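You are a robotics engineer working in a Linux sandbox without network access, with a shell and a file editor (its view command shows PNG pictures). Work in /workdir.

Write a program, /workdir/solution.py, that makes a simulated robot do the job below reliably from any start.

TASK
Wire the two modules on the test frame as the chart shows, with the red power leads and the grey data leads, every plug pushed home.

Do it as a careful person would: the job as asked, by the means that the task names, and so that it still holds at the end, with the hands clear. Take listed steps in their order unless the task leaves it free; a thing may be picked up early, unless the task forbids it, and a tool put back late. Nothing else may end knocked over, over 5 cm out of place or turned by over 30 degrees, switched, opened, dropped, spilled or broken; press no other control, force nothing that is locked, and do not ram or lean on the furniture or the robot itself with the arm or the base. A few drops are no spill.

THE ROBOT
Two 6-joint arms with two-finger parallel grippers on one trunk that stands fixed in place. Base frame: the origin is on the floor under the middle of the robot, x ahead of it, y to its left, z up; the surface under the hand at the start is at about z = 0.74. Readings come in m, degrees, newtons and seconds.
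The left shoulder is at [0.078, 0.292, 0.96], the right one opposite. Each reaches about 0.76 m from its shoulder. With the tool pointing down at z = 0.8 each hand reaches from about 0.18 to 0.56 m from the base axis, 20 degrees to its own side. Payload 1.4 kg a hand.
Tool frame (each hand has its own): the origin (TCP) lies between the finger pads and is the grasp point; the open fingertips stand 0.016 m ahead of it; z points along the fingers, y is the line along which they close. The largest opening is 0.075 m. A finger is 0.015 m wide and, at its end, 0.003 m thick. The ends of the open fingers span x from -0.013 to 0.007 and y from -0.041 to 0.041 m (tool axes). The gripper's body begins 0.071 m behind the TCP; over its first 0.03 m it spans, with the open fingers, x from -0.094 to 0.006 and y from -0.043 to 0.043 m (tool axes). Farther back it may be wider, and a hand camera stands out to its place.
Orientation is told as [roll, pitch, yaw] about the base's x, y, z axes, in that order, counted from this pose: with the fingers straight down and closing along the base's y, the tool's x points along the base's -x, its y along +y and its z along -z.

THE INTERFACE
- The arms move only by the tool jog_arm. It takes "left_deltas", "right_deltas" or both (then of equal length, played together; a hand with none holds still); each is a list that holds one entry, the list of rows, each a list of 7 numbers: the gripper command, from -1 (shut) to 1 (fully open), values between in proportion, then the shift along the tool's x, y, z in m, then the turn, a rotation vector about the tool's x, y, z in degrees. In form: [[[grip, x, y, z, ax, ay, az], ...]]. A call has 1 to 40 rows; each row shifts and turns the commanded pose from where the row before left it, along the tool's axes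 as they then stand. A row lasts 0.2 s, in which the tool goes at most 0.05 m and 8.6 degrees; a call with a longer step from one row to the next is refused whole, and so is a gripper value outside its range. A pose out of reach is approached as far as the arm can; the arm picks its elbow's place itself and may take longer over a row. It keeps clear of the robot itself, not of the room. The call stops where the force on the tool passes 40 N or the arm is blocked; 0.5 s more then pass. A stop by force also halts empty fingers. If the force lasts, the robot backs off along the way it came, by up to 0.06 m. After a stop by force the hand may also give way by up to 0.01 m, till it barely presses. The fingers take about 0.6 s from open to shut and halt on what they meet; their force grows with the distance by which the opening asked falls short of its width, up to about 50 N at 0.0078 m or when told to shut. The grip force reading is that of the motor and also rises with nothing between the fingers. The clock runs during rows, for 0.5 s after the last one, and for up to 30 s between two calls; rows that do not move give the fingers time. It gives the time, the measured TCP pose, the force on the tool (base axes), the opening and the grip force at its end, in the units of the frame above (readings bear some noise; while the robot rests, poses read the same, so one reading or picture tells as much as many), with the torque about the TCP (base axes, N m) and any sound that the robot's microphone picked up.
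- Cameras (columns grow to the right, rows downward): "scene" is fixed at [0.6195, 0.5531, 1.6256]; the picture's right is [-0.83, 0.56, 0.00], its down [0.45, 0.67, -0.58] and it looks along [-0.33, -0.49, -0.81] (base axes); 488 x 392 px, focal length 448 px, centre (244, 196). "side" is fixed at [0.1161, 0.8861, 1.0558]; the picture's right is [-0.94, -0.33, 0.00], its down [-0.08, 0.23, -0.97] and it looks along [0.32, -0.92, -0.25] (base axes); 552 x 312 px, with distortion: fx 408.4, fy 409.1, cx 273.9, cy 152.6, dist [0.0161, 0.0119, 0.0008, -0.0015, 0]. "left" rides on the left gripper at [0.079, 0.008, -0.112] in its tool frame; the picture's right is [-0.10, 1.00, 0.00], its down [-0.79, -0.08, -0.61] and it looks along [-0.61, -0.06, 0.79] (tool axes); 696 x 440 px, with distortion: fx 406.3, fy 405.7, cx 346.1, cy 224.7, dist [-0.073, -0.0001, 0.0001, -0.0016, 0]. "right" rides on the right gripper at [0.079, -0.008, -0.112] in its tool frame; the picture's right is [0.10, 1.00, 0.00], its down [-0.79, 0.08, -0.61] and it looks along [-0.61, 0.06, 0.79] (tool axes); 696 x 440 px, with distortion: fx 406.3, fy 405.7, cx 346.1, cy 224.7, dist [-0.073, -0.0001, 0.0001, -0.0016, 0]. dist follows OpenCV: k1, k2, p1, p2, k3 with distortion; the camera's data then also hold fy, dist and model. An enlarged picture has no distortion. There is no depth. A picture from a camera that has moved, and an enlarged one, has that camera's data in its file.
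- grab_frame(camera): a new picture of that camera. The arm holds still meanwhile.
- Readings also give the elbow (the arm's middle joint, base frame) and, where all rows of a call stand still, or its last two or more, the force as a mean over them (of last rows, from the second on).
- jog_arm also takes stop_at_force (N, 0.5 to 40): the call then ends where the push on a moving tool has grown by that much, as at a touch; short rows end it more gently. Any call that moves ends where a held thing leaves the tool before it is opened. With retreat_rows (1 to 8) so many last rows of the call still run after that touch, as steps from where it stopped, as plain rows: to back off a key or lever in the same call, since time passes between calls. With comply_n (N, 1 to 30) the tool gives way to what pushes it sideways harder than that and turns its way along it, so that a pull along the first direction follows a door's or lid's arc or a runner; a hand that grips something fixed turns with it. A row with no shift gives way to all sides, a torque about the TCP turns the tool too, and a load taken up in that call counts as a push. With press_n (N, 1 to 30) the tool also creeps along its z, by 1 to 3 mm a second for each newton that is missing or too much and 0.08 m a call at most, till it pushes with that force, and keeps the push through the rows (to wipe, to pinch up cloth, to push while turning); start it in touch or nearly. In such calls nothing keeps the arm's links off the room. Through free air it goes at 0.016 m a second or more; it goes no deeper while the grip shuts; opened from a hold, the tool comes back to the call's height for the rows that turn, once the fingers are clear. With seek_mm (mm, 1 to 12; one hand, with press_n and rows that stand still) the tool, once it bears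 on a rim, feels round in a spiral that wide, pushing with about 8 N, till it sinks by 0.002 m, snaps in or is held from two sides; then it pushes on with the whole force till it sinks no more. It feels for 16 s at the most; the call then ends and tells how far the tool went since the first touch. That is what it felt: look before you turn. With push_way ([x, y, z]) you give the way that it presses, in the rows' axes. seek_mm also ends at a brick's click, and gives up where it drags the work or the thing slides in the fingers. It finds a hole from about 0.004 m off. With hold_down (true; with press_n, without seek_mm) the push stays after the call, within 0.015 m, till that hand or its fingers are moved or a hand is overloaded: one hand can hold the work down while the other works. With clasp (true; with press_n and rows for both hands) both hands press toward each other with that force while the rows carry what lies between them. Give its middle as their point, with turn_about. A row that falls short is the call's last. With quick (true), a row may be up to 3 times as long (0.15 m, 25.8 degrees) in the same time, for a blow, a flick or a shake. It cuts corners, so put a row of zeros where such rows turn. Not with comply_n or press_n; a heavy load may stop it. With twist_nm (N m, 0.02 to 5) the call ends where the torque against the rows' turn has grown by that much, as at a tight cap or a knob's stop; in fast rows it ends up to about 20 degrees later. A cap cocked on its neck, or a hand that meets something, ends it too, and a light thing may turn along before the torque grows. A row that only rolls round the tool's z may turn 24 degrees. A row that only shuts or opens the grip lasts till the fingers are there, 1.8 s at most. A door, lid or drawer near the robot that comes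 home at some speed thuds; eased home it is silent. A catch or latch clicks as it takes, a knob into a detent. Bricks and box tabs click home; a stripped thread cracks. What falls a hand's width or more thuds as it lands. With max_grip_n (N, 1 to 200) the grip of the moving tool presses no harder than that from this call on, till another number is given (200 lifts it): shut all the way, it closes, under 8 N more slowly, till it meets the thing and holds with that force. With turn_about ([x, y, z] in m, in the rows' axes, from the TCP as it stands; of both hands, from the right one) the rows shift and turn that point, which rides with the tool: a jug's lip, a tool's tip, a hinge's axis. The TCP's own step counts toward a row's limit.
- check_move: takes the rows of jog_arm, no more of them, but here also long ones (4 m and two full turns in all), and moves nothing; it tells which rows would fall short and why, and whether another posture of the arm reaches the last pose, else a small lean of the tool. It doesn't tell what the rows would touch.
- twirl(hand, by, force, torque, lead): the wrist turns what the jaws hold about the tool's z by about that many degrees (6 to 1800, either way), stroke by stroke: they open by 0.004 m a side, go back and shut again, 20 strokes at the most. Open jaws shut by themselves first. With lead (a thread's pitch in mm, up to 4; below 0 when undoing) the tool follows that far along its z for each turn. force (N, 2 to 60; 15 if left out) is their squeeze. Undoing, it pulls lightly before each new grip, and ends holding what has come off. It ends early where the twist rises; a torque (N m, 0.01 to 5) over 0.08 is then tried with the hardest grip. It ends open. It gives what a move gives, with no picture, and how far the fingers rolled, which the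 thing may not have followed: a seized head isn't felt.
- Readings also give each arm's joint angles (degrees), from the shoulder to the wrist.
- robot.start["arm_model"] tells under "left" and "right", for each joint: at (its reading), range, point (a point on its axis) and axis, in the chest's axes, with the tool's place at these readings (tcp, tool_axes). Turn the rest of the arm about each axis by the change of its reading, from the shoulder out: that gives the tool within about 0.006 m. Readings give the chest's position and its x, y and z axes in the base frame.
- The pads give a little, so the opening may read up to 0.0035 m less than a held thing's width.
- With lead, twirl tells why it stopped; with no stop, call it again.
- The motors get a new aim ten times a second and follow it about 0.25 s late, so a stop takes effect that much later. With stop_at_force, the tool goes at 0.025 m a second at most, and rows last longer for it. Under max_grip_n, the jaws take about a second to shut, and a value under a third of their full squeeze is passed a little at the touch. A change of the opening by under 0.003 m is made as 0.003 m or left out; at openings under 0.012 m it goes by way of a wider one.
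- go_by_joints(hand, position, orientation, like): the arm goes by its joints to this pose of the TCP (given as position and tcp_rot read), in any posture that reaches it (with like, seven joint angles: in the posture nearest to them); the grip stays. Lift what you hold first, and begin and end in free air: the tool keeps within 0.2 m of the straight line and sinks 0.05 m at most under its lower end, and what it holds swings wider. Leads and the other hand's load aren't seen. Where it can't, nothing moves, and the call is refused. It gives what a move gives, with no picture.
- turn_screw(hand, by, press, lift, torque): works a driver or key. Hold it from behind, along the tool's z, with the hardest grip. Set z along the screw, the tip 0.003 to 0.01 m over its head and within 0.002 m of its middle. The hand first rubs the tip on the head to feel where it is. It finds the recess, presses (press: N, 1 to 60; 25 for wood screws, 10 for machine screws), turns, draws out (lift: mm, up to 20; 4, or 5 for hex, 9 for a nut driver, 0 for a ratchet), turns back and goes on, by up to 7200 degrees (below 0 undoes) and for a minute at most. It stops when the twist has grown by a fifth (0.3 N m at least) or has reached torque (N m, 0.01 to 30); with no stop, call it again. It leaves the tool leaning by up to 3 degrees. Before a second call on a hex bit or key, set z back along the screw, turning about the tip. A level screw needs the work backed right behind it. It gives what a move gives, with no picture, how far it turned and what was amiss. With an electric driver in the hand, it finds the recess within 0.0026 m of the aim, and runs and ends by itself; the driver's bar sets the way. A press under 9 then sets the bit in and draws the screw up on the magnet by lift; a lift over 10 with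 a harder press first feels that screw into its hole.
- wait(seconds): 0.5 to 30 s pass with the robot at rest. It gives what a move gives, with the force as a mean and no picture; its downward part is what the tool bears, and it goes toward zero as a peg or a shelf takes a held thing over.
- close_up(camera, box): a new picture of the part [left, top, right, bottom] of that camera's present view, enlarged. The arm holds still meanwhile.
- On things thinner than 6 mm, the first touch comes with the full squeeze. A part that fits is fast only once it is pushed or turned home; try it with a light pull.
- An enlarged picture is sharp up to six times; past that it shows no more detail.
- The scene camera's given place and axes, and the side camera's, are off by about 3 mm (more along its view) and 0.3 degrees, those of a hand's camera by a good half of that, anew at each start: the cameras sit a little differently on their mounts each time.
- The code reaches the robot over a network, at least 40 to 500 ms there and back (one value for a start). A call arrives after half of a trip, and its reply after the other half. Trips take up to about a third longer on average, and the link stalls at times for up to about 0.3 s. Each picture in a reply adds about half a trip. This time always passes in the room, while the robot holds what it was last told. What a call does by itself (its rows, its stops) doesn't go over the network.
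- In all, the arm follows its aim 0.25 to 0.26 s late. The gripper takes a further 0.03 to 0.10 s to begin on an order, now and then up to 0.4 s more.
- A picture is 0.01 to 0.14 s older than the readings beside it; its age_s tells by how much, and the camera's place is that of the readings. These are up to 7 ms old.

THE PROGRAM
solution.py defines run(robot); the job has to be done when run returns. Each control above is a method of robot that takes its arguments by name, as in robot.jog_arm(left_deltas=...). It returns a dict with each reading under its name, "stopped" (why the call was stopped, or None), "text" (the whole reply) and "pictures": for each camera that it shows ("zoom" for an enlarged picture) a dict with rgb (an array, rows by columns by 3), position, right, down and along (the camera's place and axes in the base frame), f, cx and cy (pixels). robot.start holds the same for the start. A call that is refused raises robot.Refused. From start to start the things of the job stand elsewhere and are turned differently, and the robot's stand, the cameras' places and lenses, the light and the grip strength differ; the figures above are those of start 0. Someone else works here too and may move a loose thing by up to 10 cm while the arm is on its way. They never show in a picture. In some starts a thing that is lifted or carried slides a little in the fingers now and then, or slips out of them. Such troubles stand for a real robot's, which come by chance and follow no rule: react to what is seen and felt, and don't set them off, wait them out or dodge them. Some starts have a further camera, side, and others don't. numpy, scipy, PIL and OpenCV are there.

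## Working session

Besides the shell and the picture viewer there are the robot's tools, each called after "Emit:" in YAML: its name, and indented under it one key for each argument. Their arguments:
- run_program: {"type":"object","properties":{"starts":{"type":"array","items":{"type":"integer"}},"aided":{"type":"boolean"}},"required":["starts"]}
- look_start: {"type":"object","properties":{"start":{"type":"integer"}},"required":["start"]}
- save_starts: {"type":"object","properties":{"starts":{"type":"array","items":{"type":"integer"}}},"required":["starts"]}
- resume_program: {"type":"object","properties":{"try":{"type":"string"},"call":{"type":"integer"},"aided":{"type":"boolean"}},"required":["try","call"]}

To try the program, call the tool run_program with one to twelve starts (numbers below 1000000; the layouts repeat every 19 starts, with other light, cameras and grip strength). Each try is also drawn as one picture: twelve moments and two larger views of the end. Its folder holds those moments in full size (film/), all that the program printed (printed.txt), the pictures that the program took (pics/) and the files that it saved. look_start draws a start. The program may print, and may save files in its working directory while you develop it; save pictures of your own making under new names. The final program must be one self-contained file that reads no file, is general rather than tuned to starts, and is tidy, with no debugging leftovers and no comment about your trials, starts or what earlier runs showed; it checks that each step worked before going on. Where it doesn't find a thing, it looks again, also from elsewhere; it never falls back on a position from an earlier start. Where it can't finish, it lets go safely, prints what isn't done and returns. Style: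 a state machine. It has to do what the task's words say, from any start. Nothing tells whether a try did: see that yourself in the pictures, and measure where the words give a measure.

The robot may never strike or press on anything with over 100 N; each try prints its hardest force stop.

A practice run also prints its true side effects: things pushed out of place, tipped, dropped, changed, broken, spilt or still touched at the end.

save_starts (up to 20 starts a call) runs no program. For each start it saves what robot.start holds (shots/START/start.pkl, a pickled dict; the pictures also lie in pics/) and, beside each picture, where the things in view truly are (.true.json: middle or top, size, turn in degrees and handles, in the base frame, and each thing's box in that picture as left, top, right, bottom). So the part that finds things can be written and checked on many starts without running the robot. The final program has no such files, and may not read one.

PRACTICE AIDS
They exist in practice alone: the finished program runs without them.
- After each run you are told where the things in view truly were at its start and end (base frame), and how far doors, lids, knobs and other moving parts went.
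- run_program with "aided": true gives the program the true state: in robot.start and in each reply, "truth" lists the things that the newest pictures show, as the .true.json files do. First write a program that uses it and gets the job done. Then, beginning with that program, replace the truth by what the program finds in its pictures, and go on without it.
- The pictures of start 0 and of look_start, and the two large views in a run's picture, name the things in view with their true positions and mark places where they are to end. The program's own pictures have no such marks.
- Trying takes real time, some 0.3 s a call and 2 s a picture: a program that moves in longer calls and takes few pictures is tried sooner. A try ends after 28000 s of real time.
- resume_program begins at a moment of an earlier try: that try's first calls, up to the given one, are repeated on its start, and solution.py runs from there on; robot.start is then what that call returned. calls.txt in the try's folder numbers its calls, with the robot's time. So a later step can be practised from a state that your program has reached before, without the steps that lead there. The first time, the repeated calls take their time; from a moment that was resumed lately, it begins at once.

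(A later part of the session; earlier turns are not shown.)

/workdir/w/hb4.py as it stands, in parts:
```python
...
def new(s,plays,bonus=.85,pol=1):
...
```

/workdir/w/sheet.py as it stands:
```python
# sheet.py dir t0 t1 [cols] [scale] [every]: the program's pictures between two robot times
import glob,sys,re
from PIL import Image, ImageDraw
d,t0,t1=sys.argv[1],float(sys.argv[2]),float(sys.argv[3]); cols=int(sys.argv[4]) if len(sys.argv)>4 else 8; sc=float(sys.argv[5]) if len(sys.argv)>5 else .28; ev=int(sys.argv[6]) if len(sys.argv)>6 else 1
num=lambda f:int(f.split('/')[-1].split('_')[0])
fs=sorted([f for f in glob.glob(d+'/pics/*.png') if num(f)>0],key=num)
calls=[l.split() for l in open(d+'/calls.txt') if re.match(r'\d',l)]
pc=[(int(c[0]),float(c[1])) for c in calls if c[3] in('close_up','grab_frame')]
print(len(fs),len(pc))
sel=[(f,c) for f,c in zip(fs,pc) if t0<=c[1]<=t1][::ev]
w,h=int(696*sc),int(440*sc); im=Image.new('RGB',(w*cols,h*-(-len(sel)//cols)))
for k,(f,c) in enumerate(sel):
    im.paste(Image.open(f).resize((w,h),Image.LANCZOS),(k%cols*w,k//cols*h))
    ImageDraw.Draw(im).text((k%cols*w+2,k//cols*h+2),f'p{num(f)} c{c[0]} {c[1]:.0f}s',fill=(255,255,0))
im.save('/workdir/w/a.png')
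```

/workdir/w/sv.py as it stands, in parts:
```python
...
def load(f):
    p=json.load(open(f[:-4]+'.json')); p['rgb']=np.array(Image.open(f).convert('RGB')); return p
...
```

View /workdir/w/ends085.png

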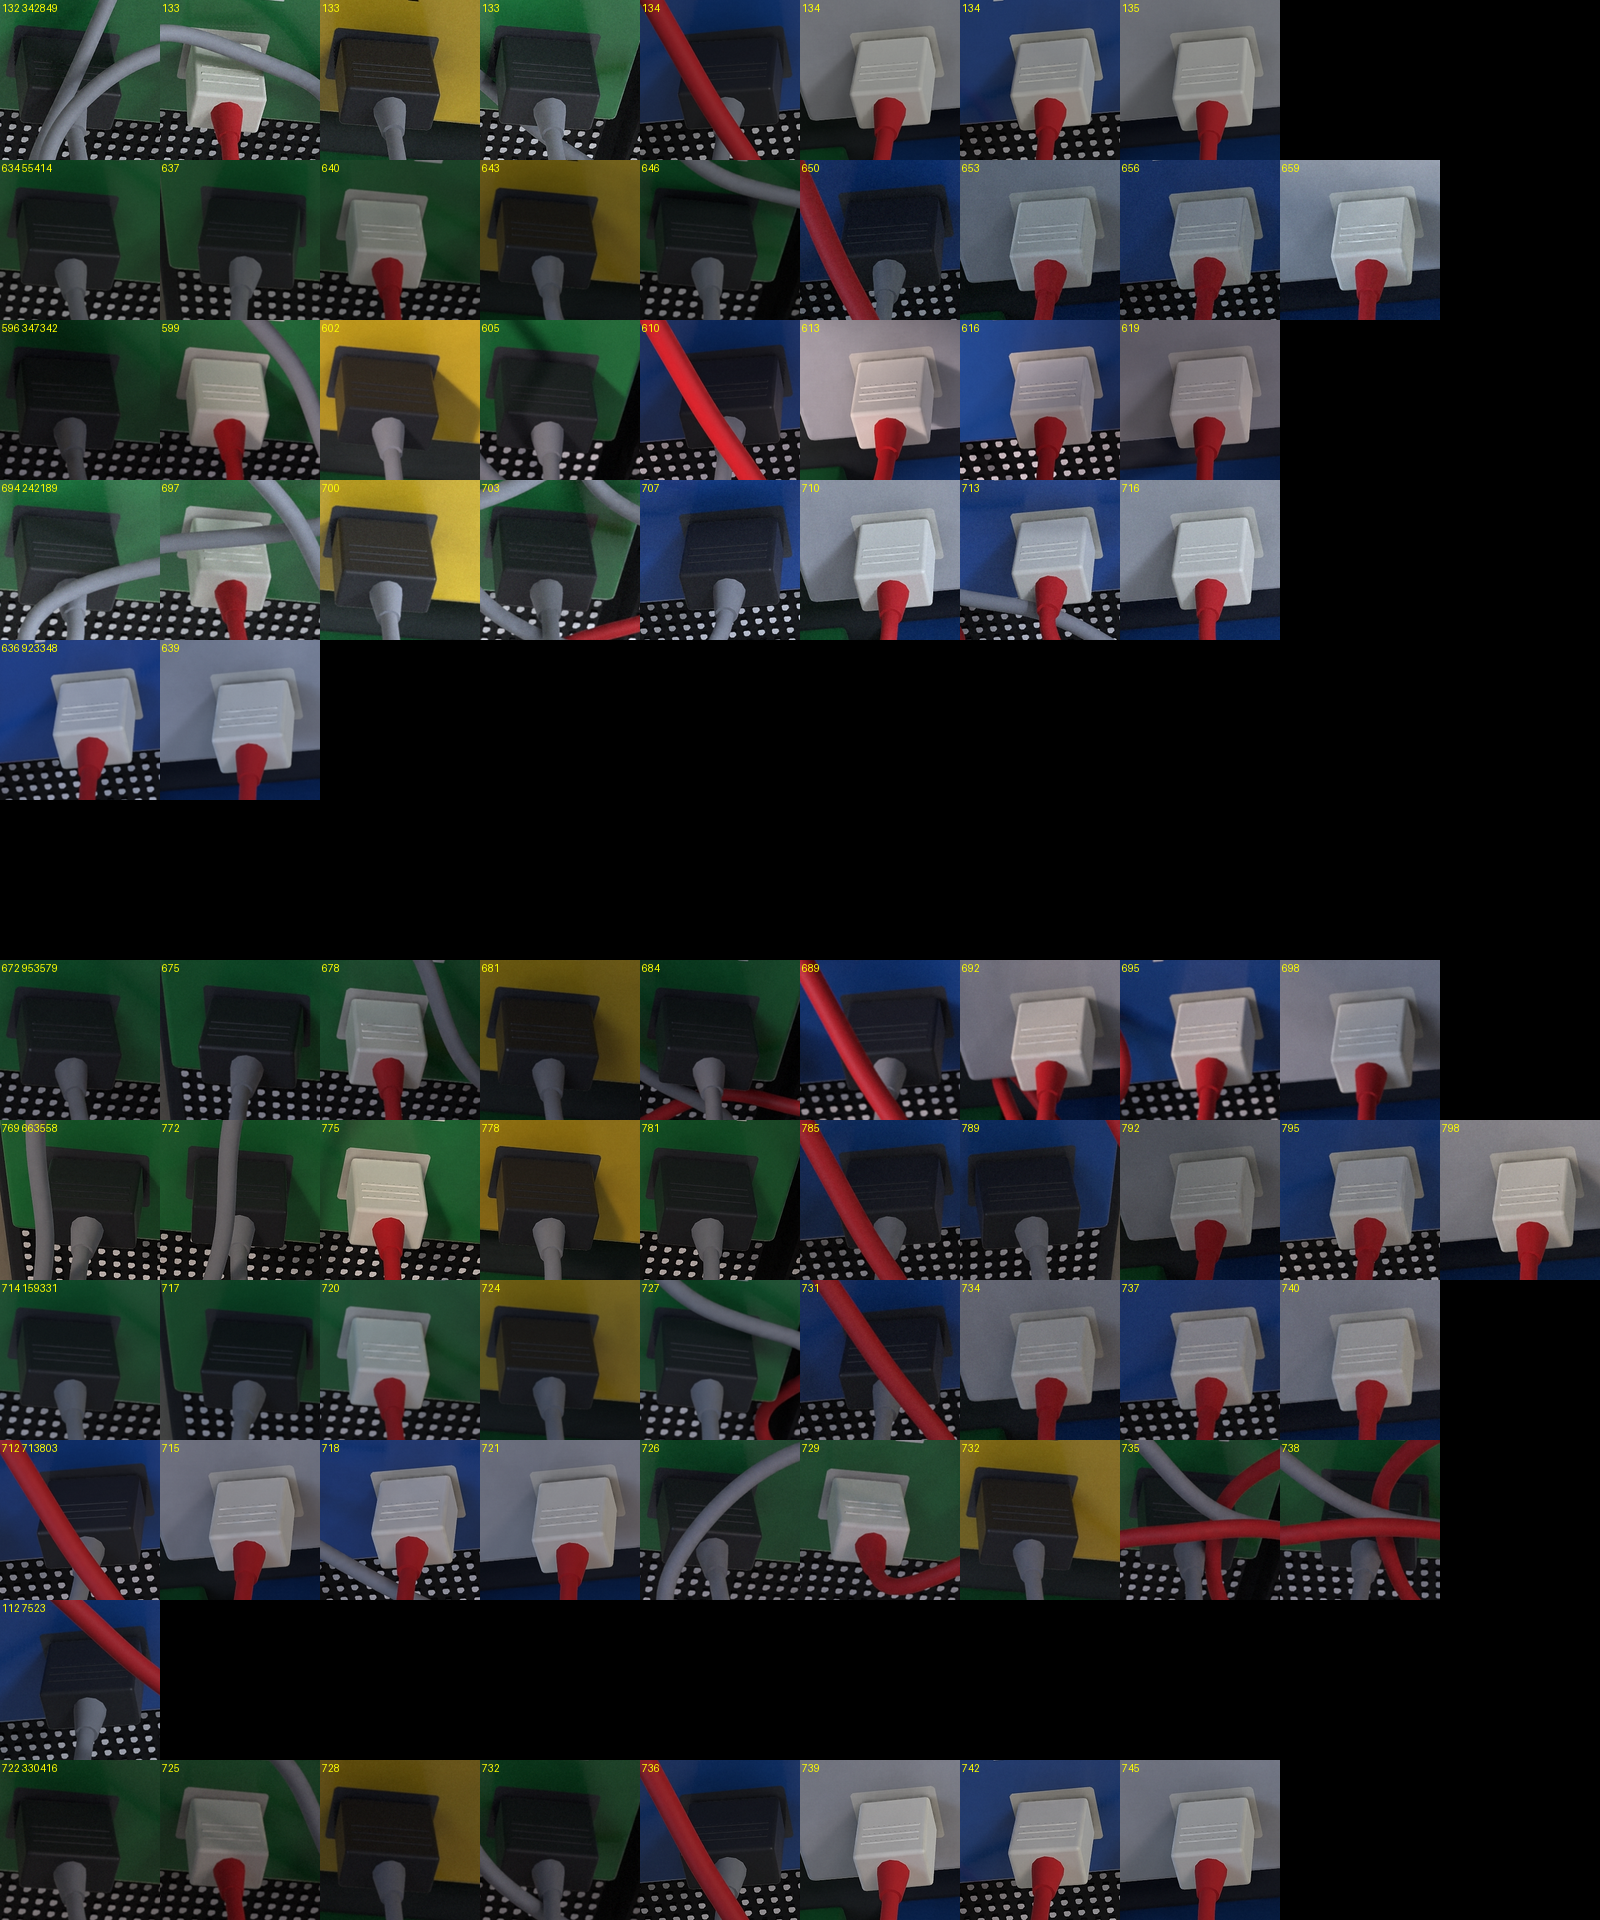

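View /workdir/w/a.png

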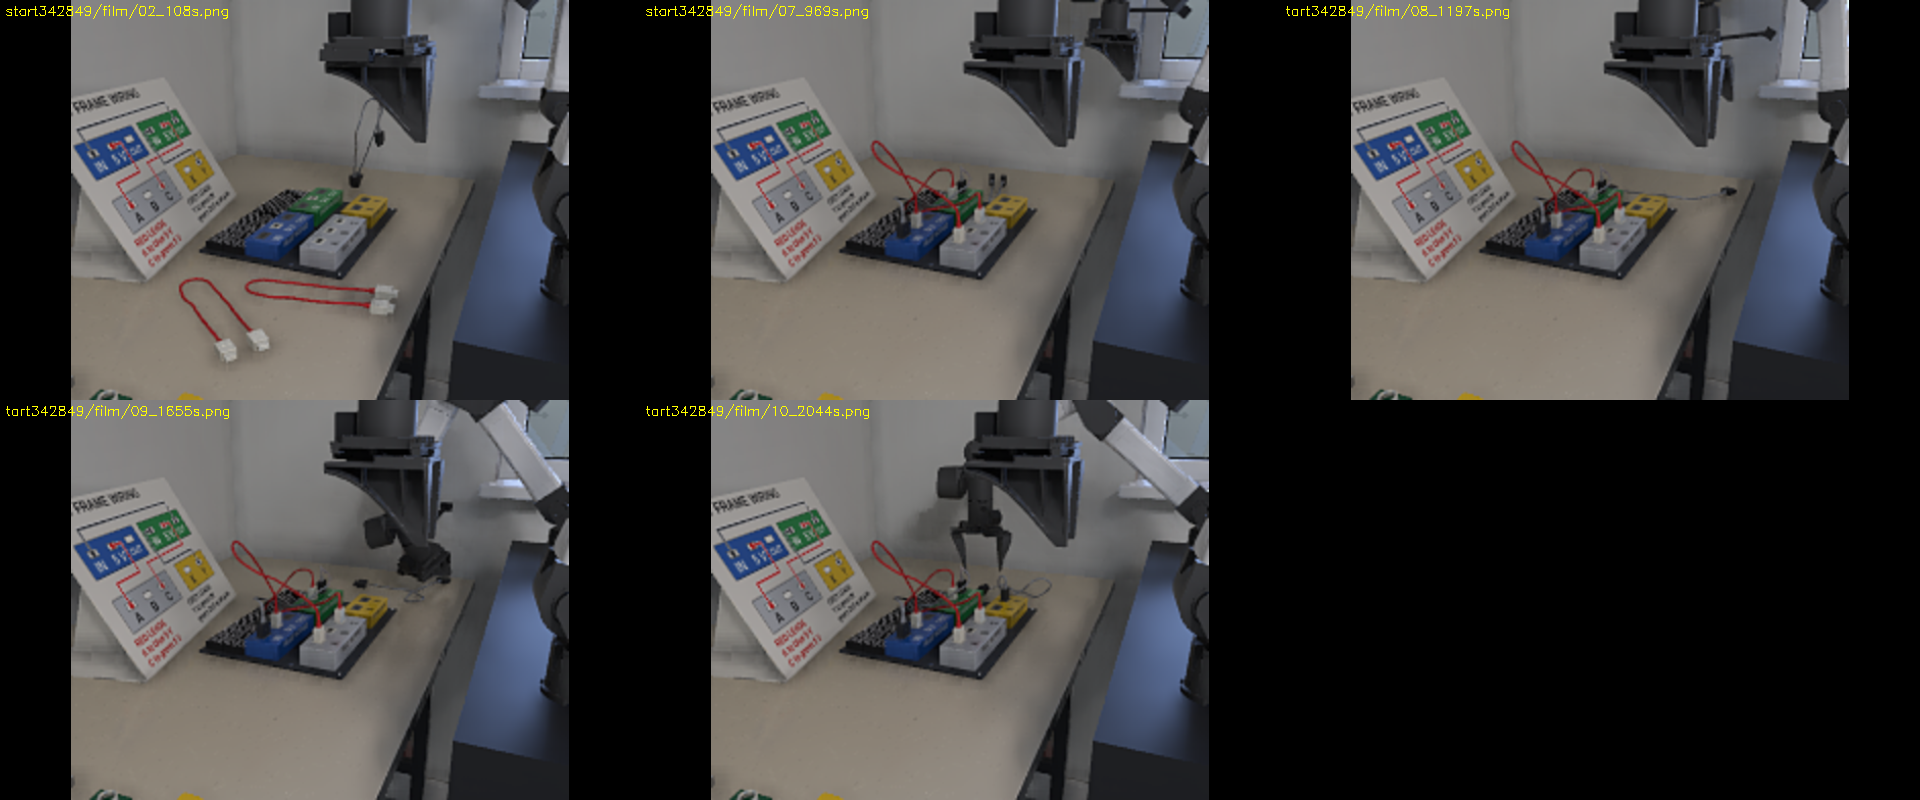

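```bash
cd /workdir; python3 - <<'EOF'
import glob,json
from PIL import Image, ImageDraw
rows=[]
for s in ('923348','518141','7523'):
    fs=sorted(glob.glob(f'runs/085_start{s}/pics/*.png'),key=lambda f:int(f.split('/')[-1].split('_')[0]))
    out=[f for f in fs[-30:] if json.load(open(f[:-4]+'.json'))['f']>1300][-11:]
    rows.append((s,out))
W=160; im=Image.new('RGB',(W*11,W*3))
for r,(s,o) in enumerate(rows):
    for c,f in enumerate(o):
        i=Image.open(f); w,h=i.size
        im.paste(i.crop((w//2-130,h//2-130,w//2+130,h//2+130)).resize((W,W),Image.LANCZOS),(c*W,r*W))
        ImageDraw.Draw(im).text((c*W+2,r*W+2),f.split('/')[-1].split('_')[0]+(' '+s if c==0 else ''),fill=(255,255,0))
im.save('w/ends085b.png')
EOF
python3 w/sheet.py runs/085_start342849 960 2050 8 0.3 2
```

```text
433 433
```

View /workdir/w/ends085b.png

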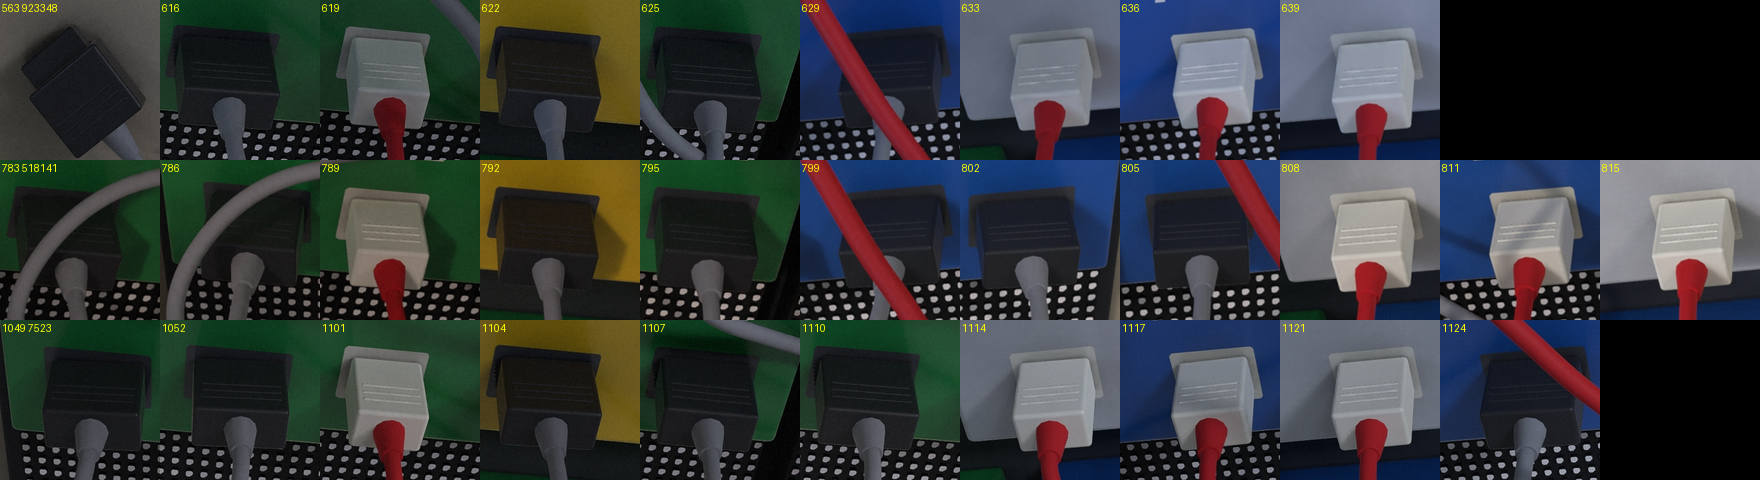

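View /workdir/w/a.png

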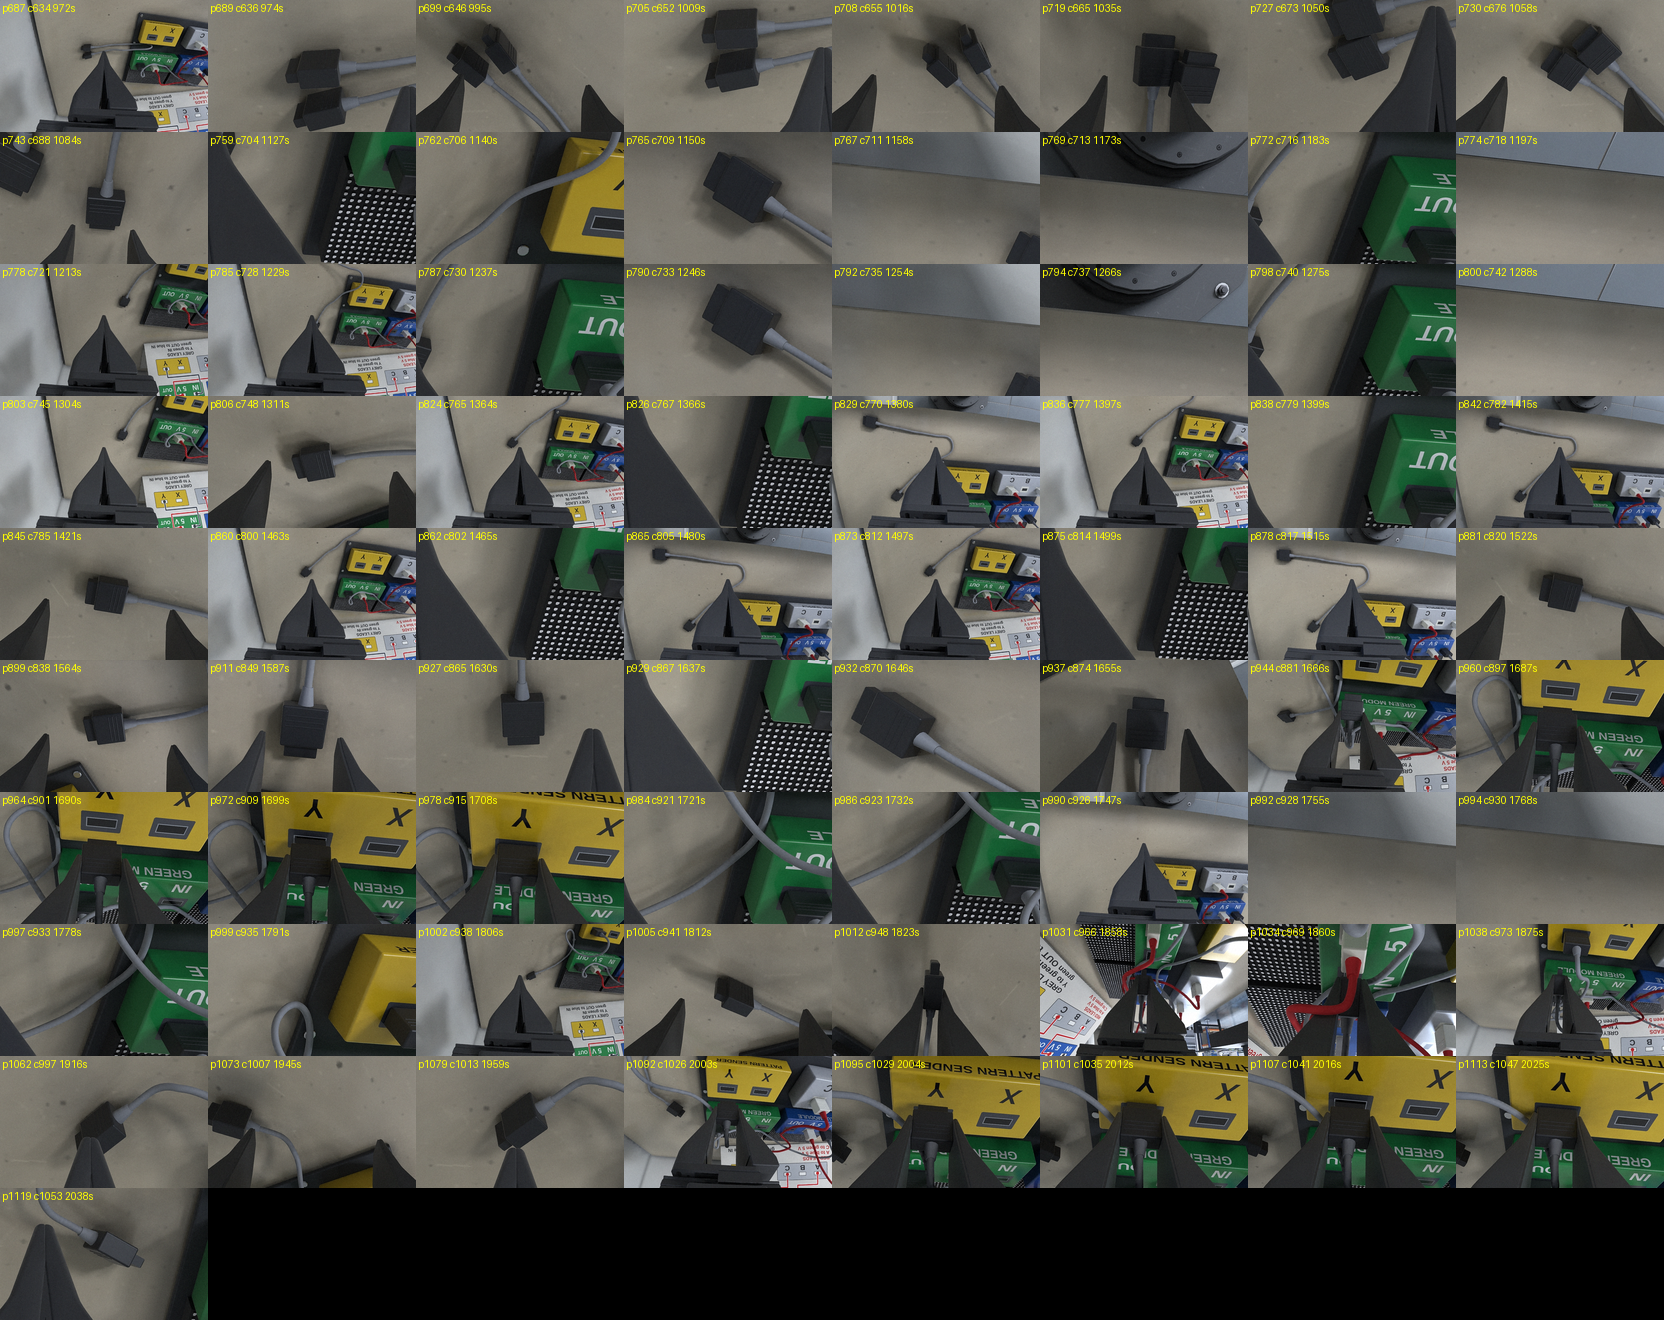

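```bash
cd /workdir && md5sum solution.py backup_085_clean.py && python3 -m py_compile solution.py && echo compiled && wc -l solution.py && grep -nE "open\(|pickle|np\.load|imread|imwrite|truth|\.save\(" solution.py | head; sed -n 1,60p solution.py
```

```text
9af1d98211b669f95778f63a5299ba7c  solution.py
9af1d98211b669f95778f63a5299ba7c  backup_085_clean.py
compiled
1956 solution.py
1555:        """Learns how each arm's readings differ from the truth."""
"""Wires the test frame's two modules as the chart shows.

The scene camera finds the frame, and each arm learns the errors of its readings from pictures of it. Then,
plug by plug: a hand's camera finds the plug on the table; the hand takes it, turns it upright in the fingers
against the side of a box, sets its nose into the socket by sight and touch, and pushes till it snaps home.
The state machine is the class Job, at the end.
"""
import functools
import itertools

import cv2
import numpy as np
from scipy.spatial.distance import cdist
from scipy.spatial.transform import Rotation

MM = 1e-3
DEG = np.pi / 180
X, Y, Z = np.eye(3)
TABLE_Z = 0.74
HANDS = ("left", "right")
SIDE = {"left": 1, "right": -1}


# ---------------------------------------------------------------- poses (4 x 4 matrices)

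def skew(v):
    return np.array([[0, -v[2], v[1]], [v[2], 0, -v[0]], [-v[1], v[0], 0]])


def turn(vector):
    """Rotation matrix of a rotation vector."""
    angle = np.linalg.norm(vector)
    if angle < 1e-12:
        return np.eye(3)
    k = skew(vector / angle)
    return np.eye(3) + np.sin(angle) * k + (1 - np.cos(angle)) * k @ k


def pose(rotation=np.eye(3), place=(0, 0, 0)):
    result = np.eye(4)
    result[:3, :3], result[:3, 3] = rotation, place
    return result


def shift(x, y, z):
    return pose(place=(x, y, z))


def place_of(t):
    return t[:3, 3]


def inverse(t):
    return pose(t[:3, :3].T, -t[:3, :3].T @ t[:3, 3])


def apply(t, points):
    return np.asarray(points) @ t[:3, :3].T + t[:3, 3]
```

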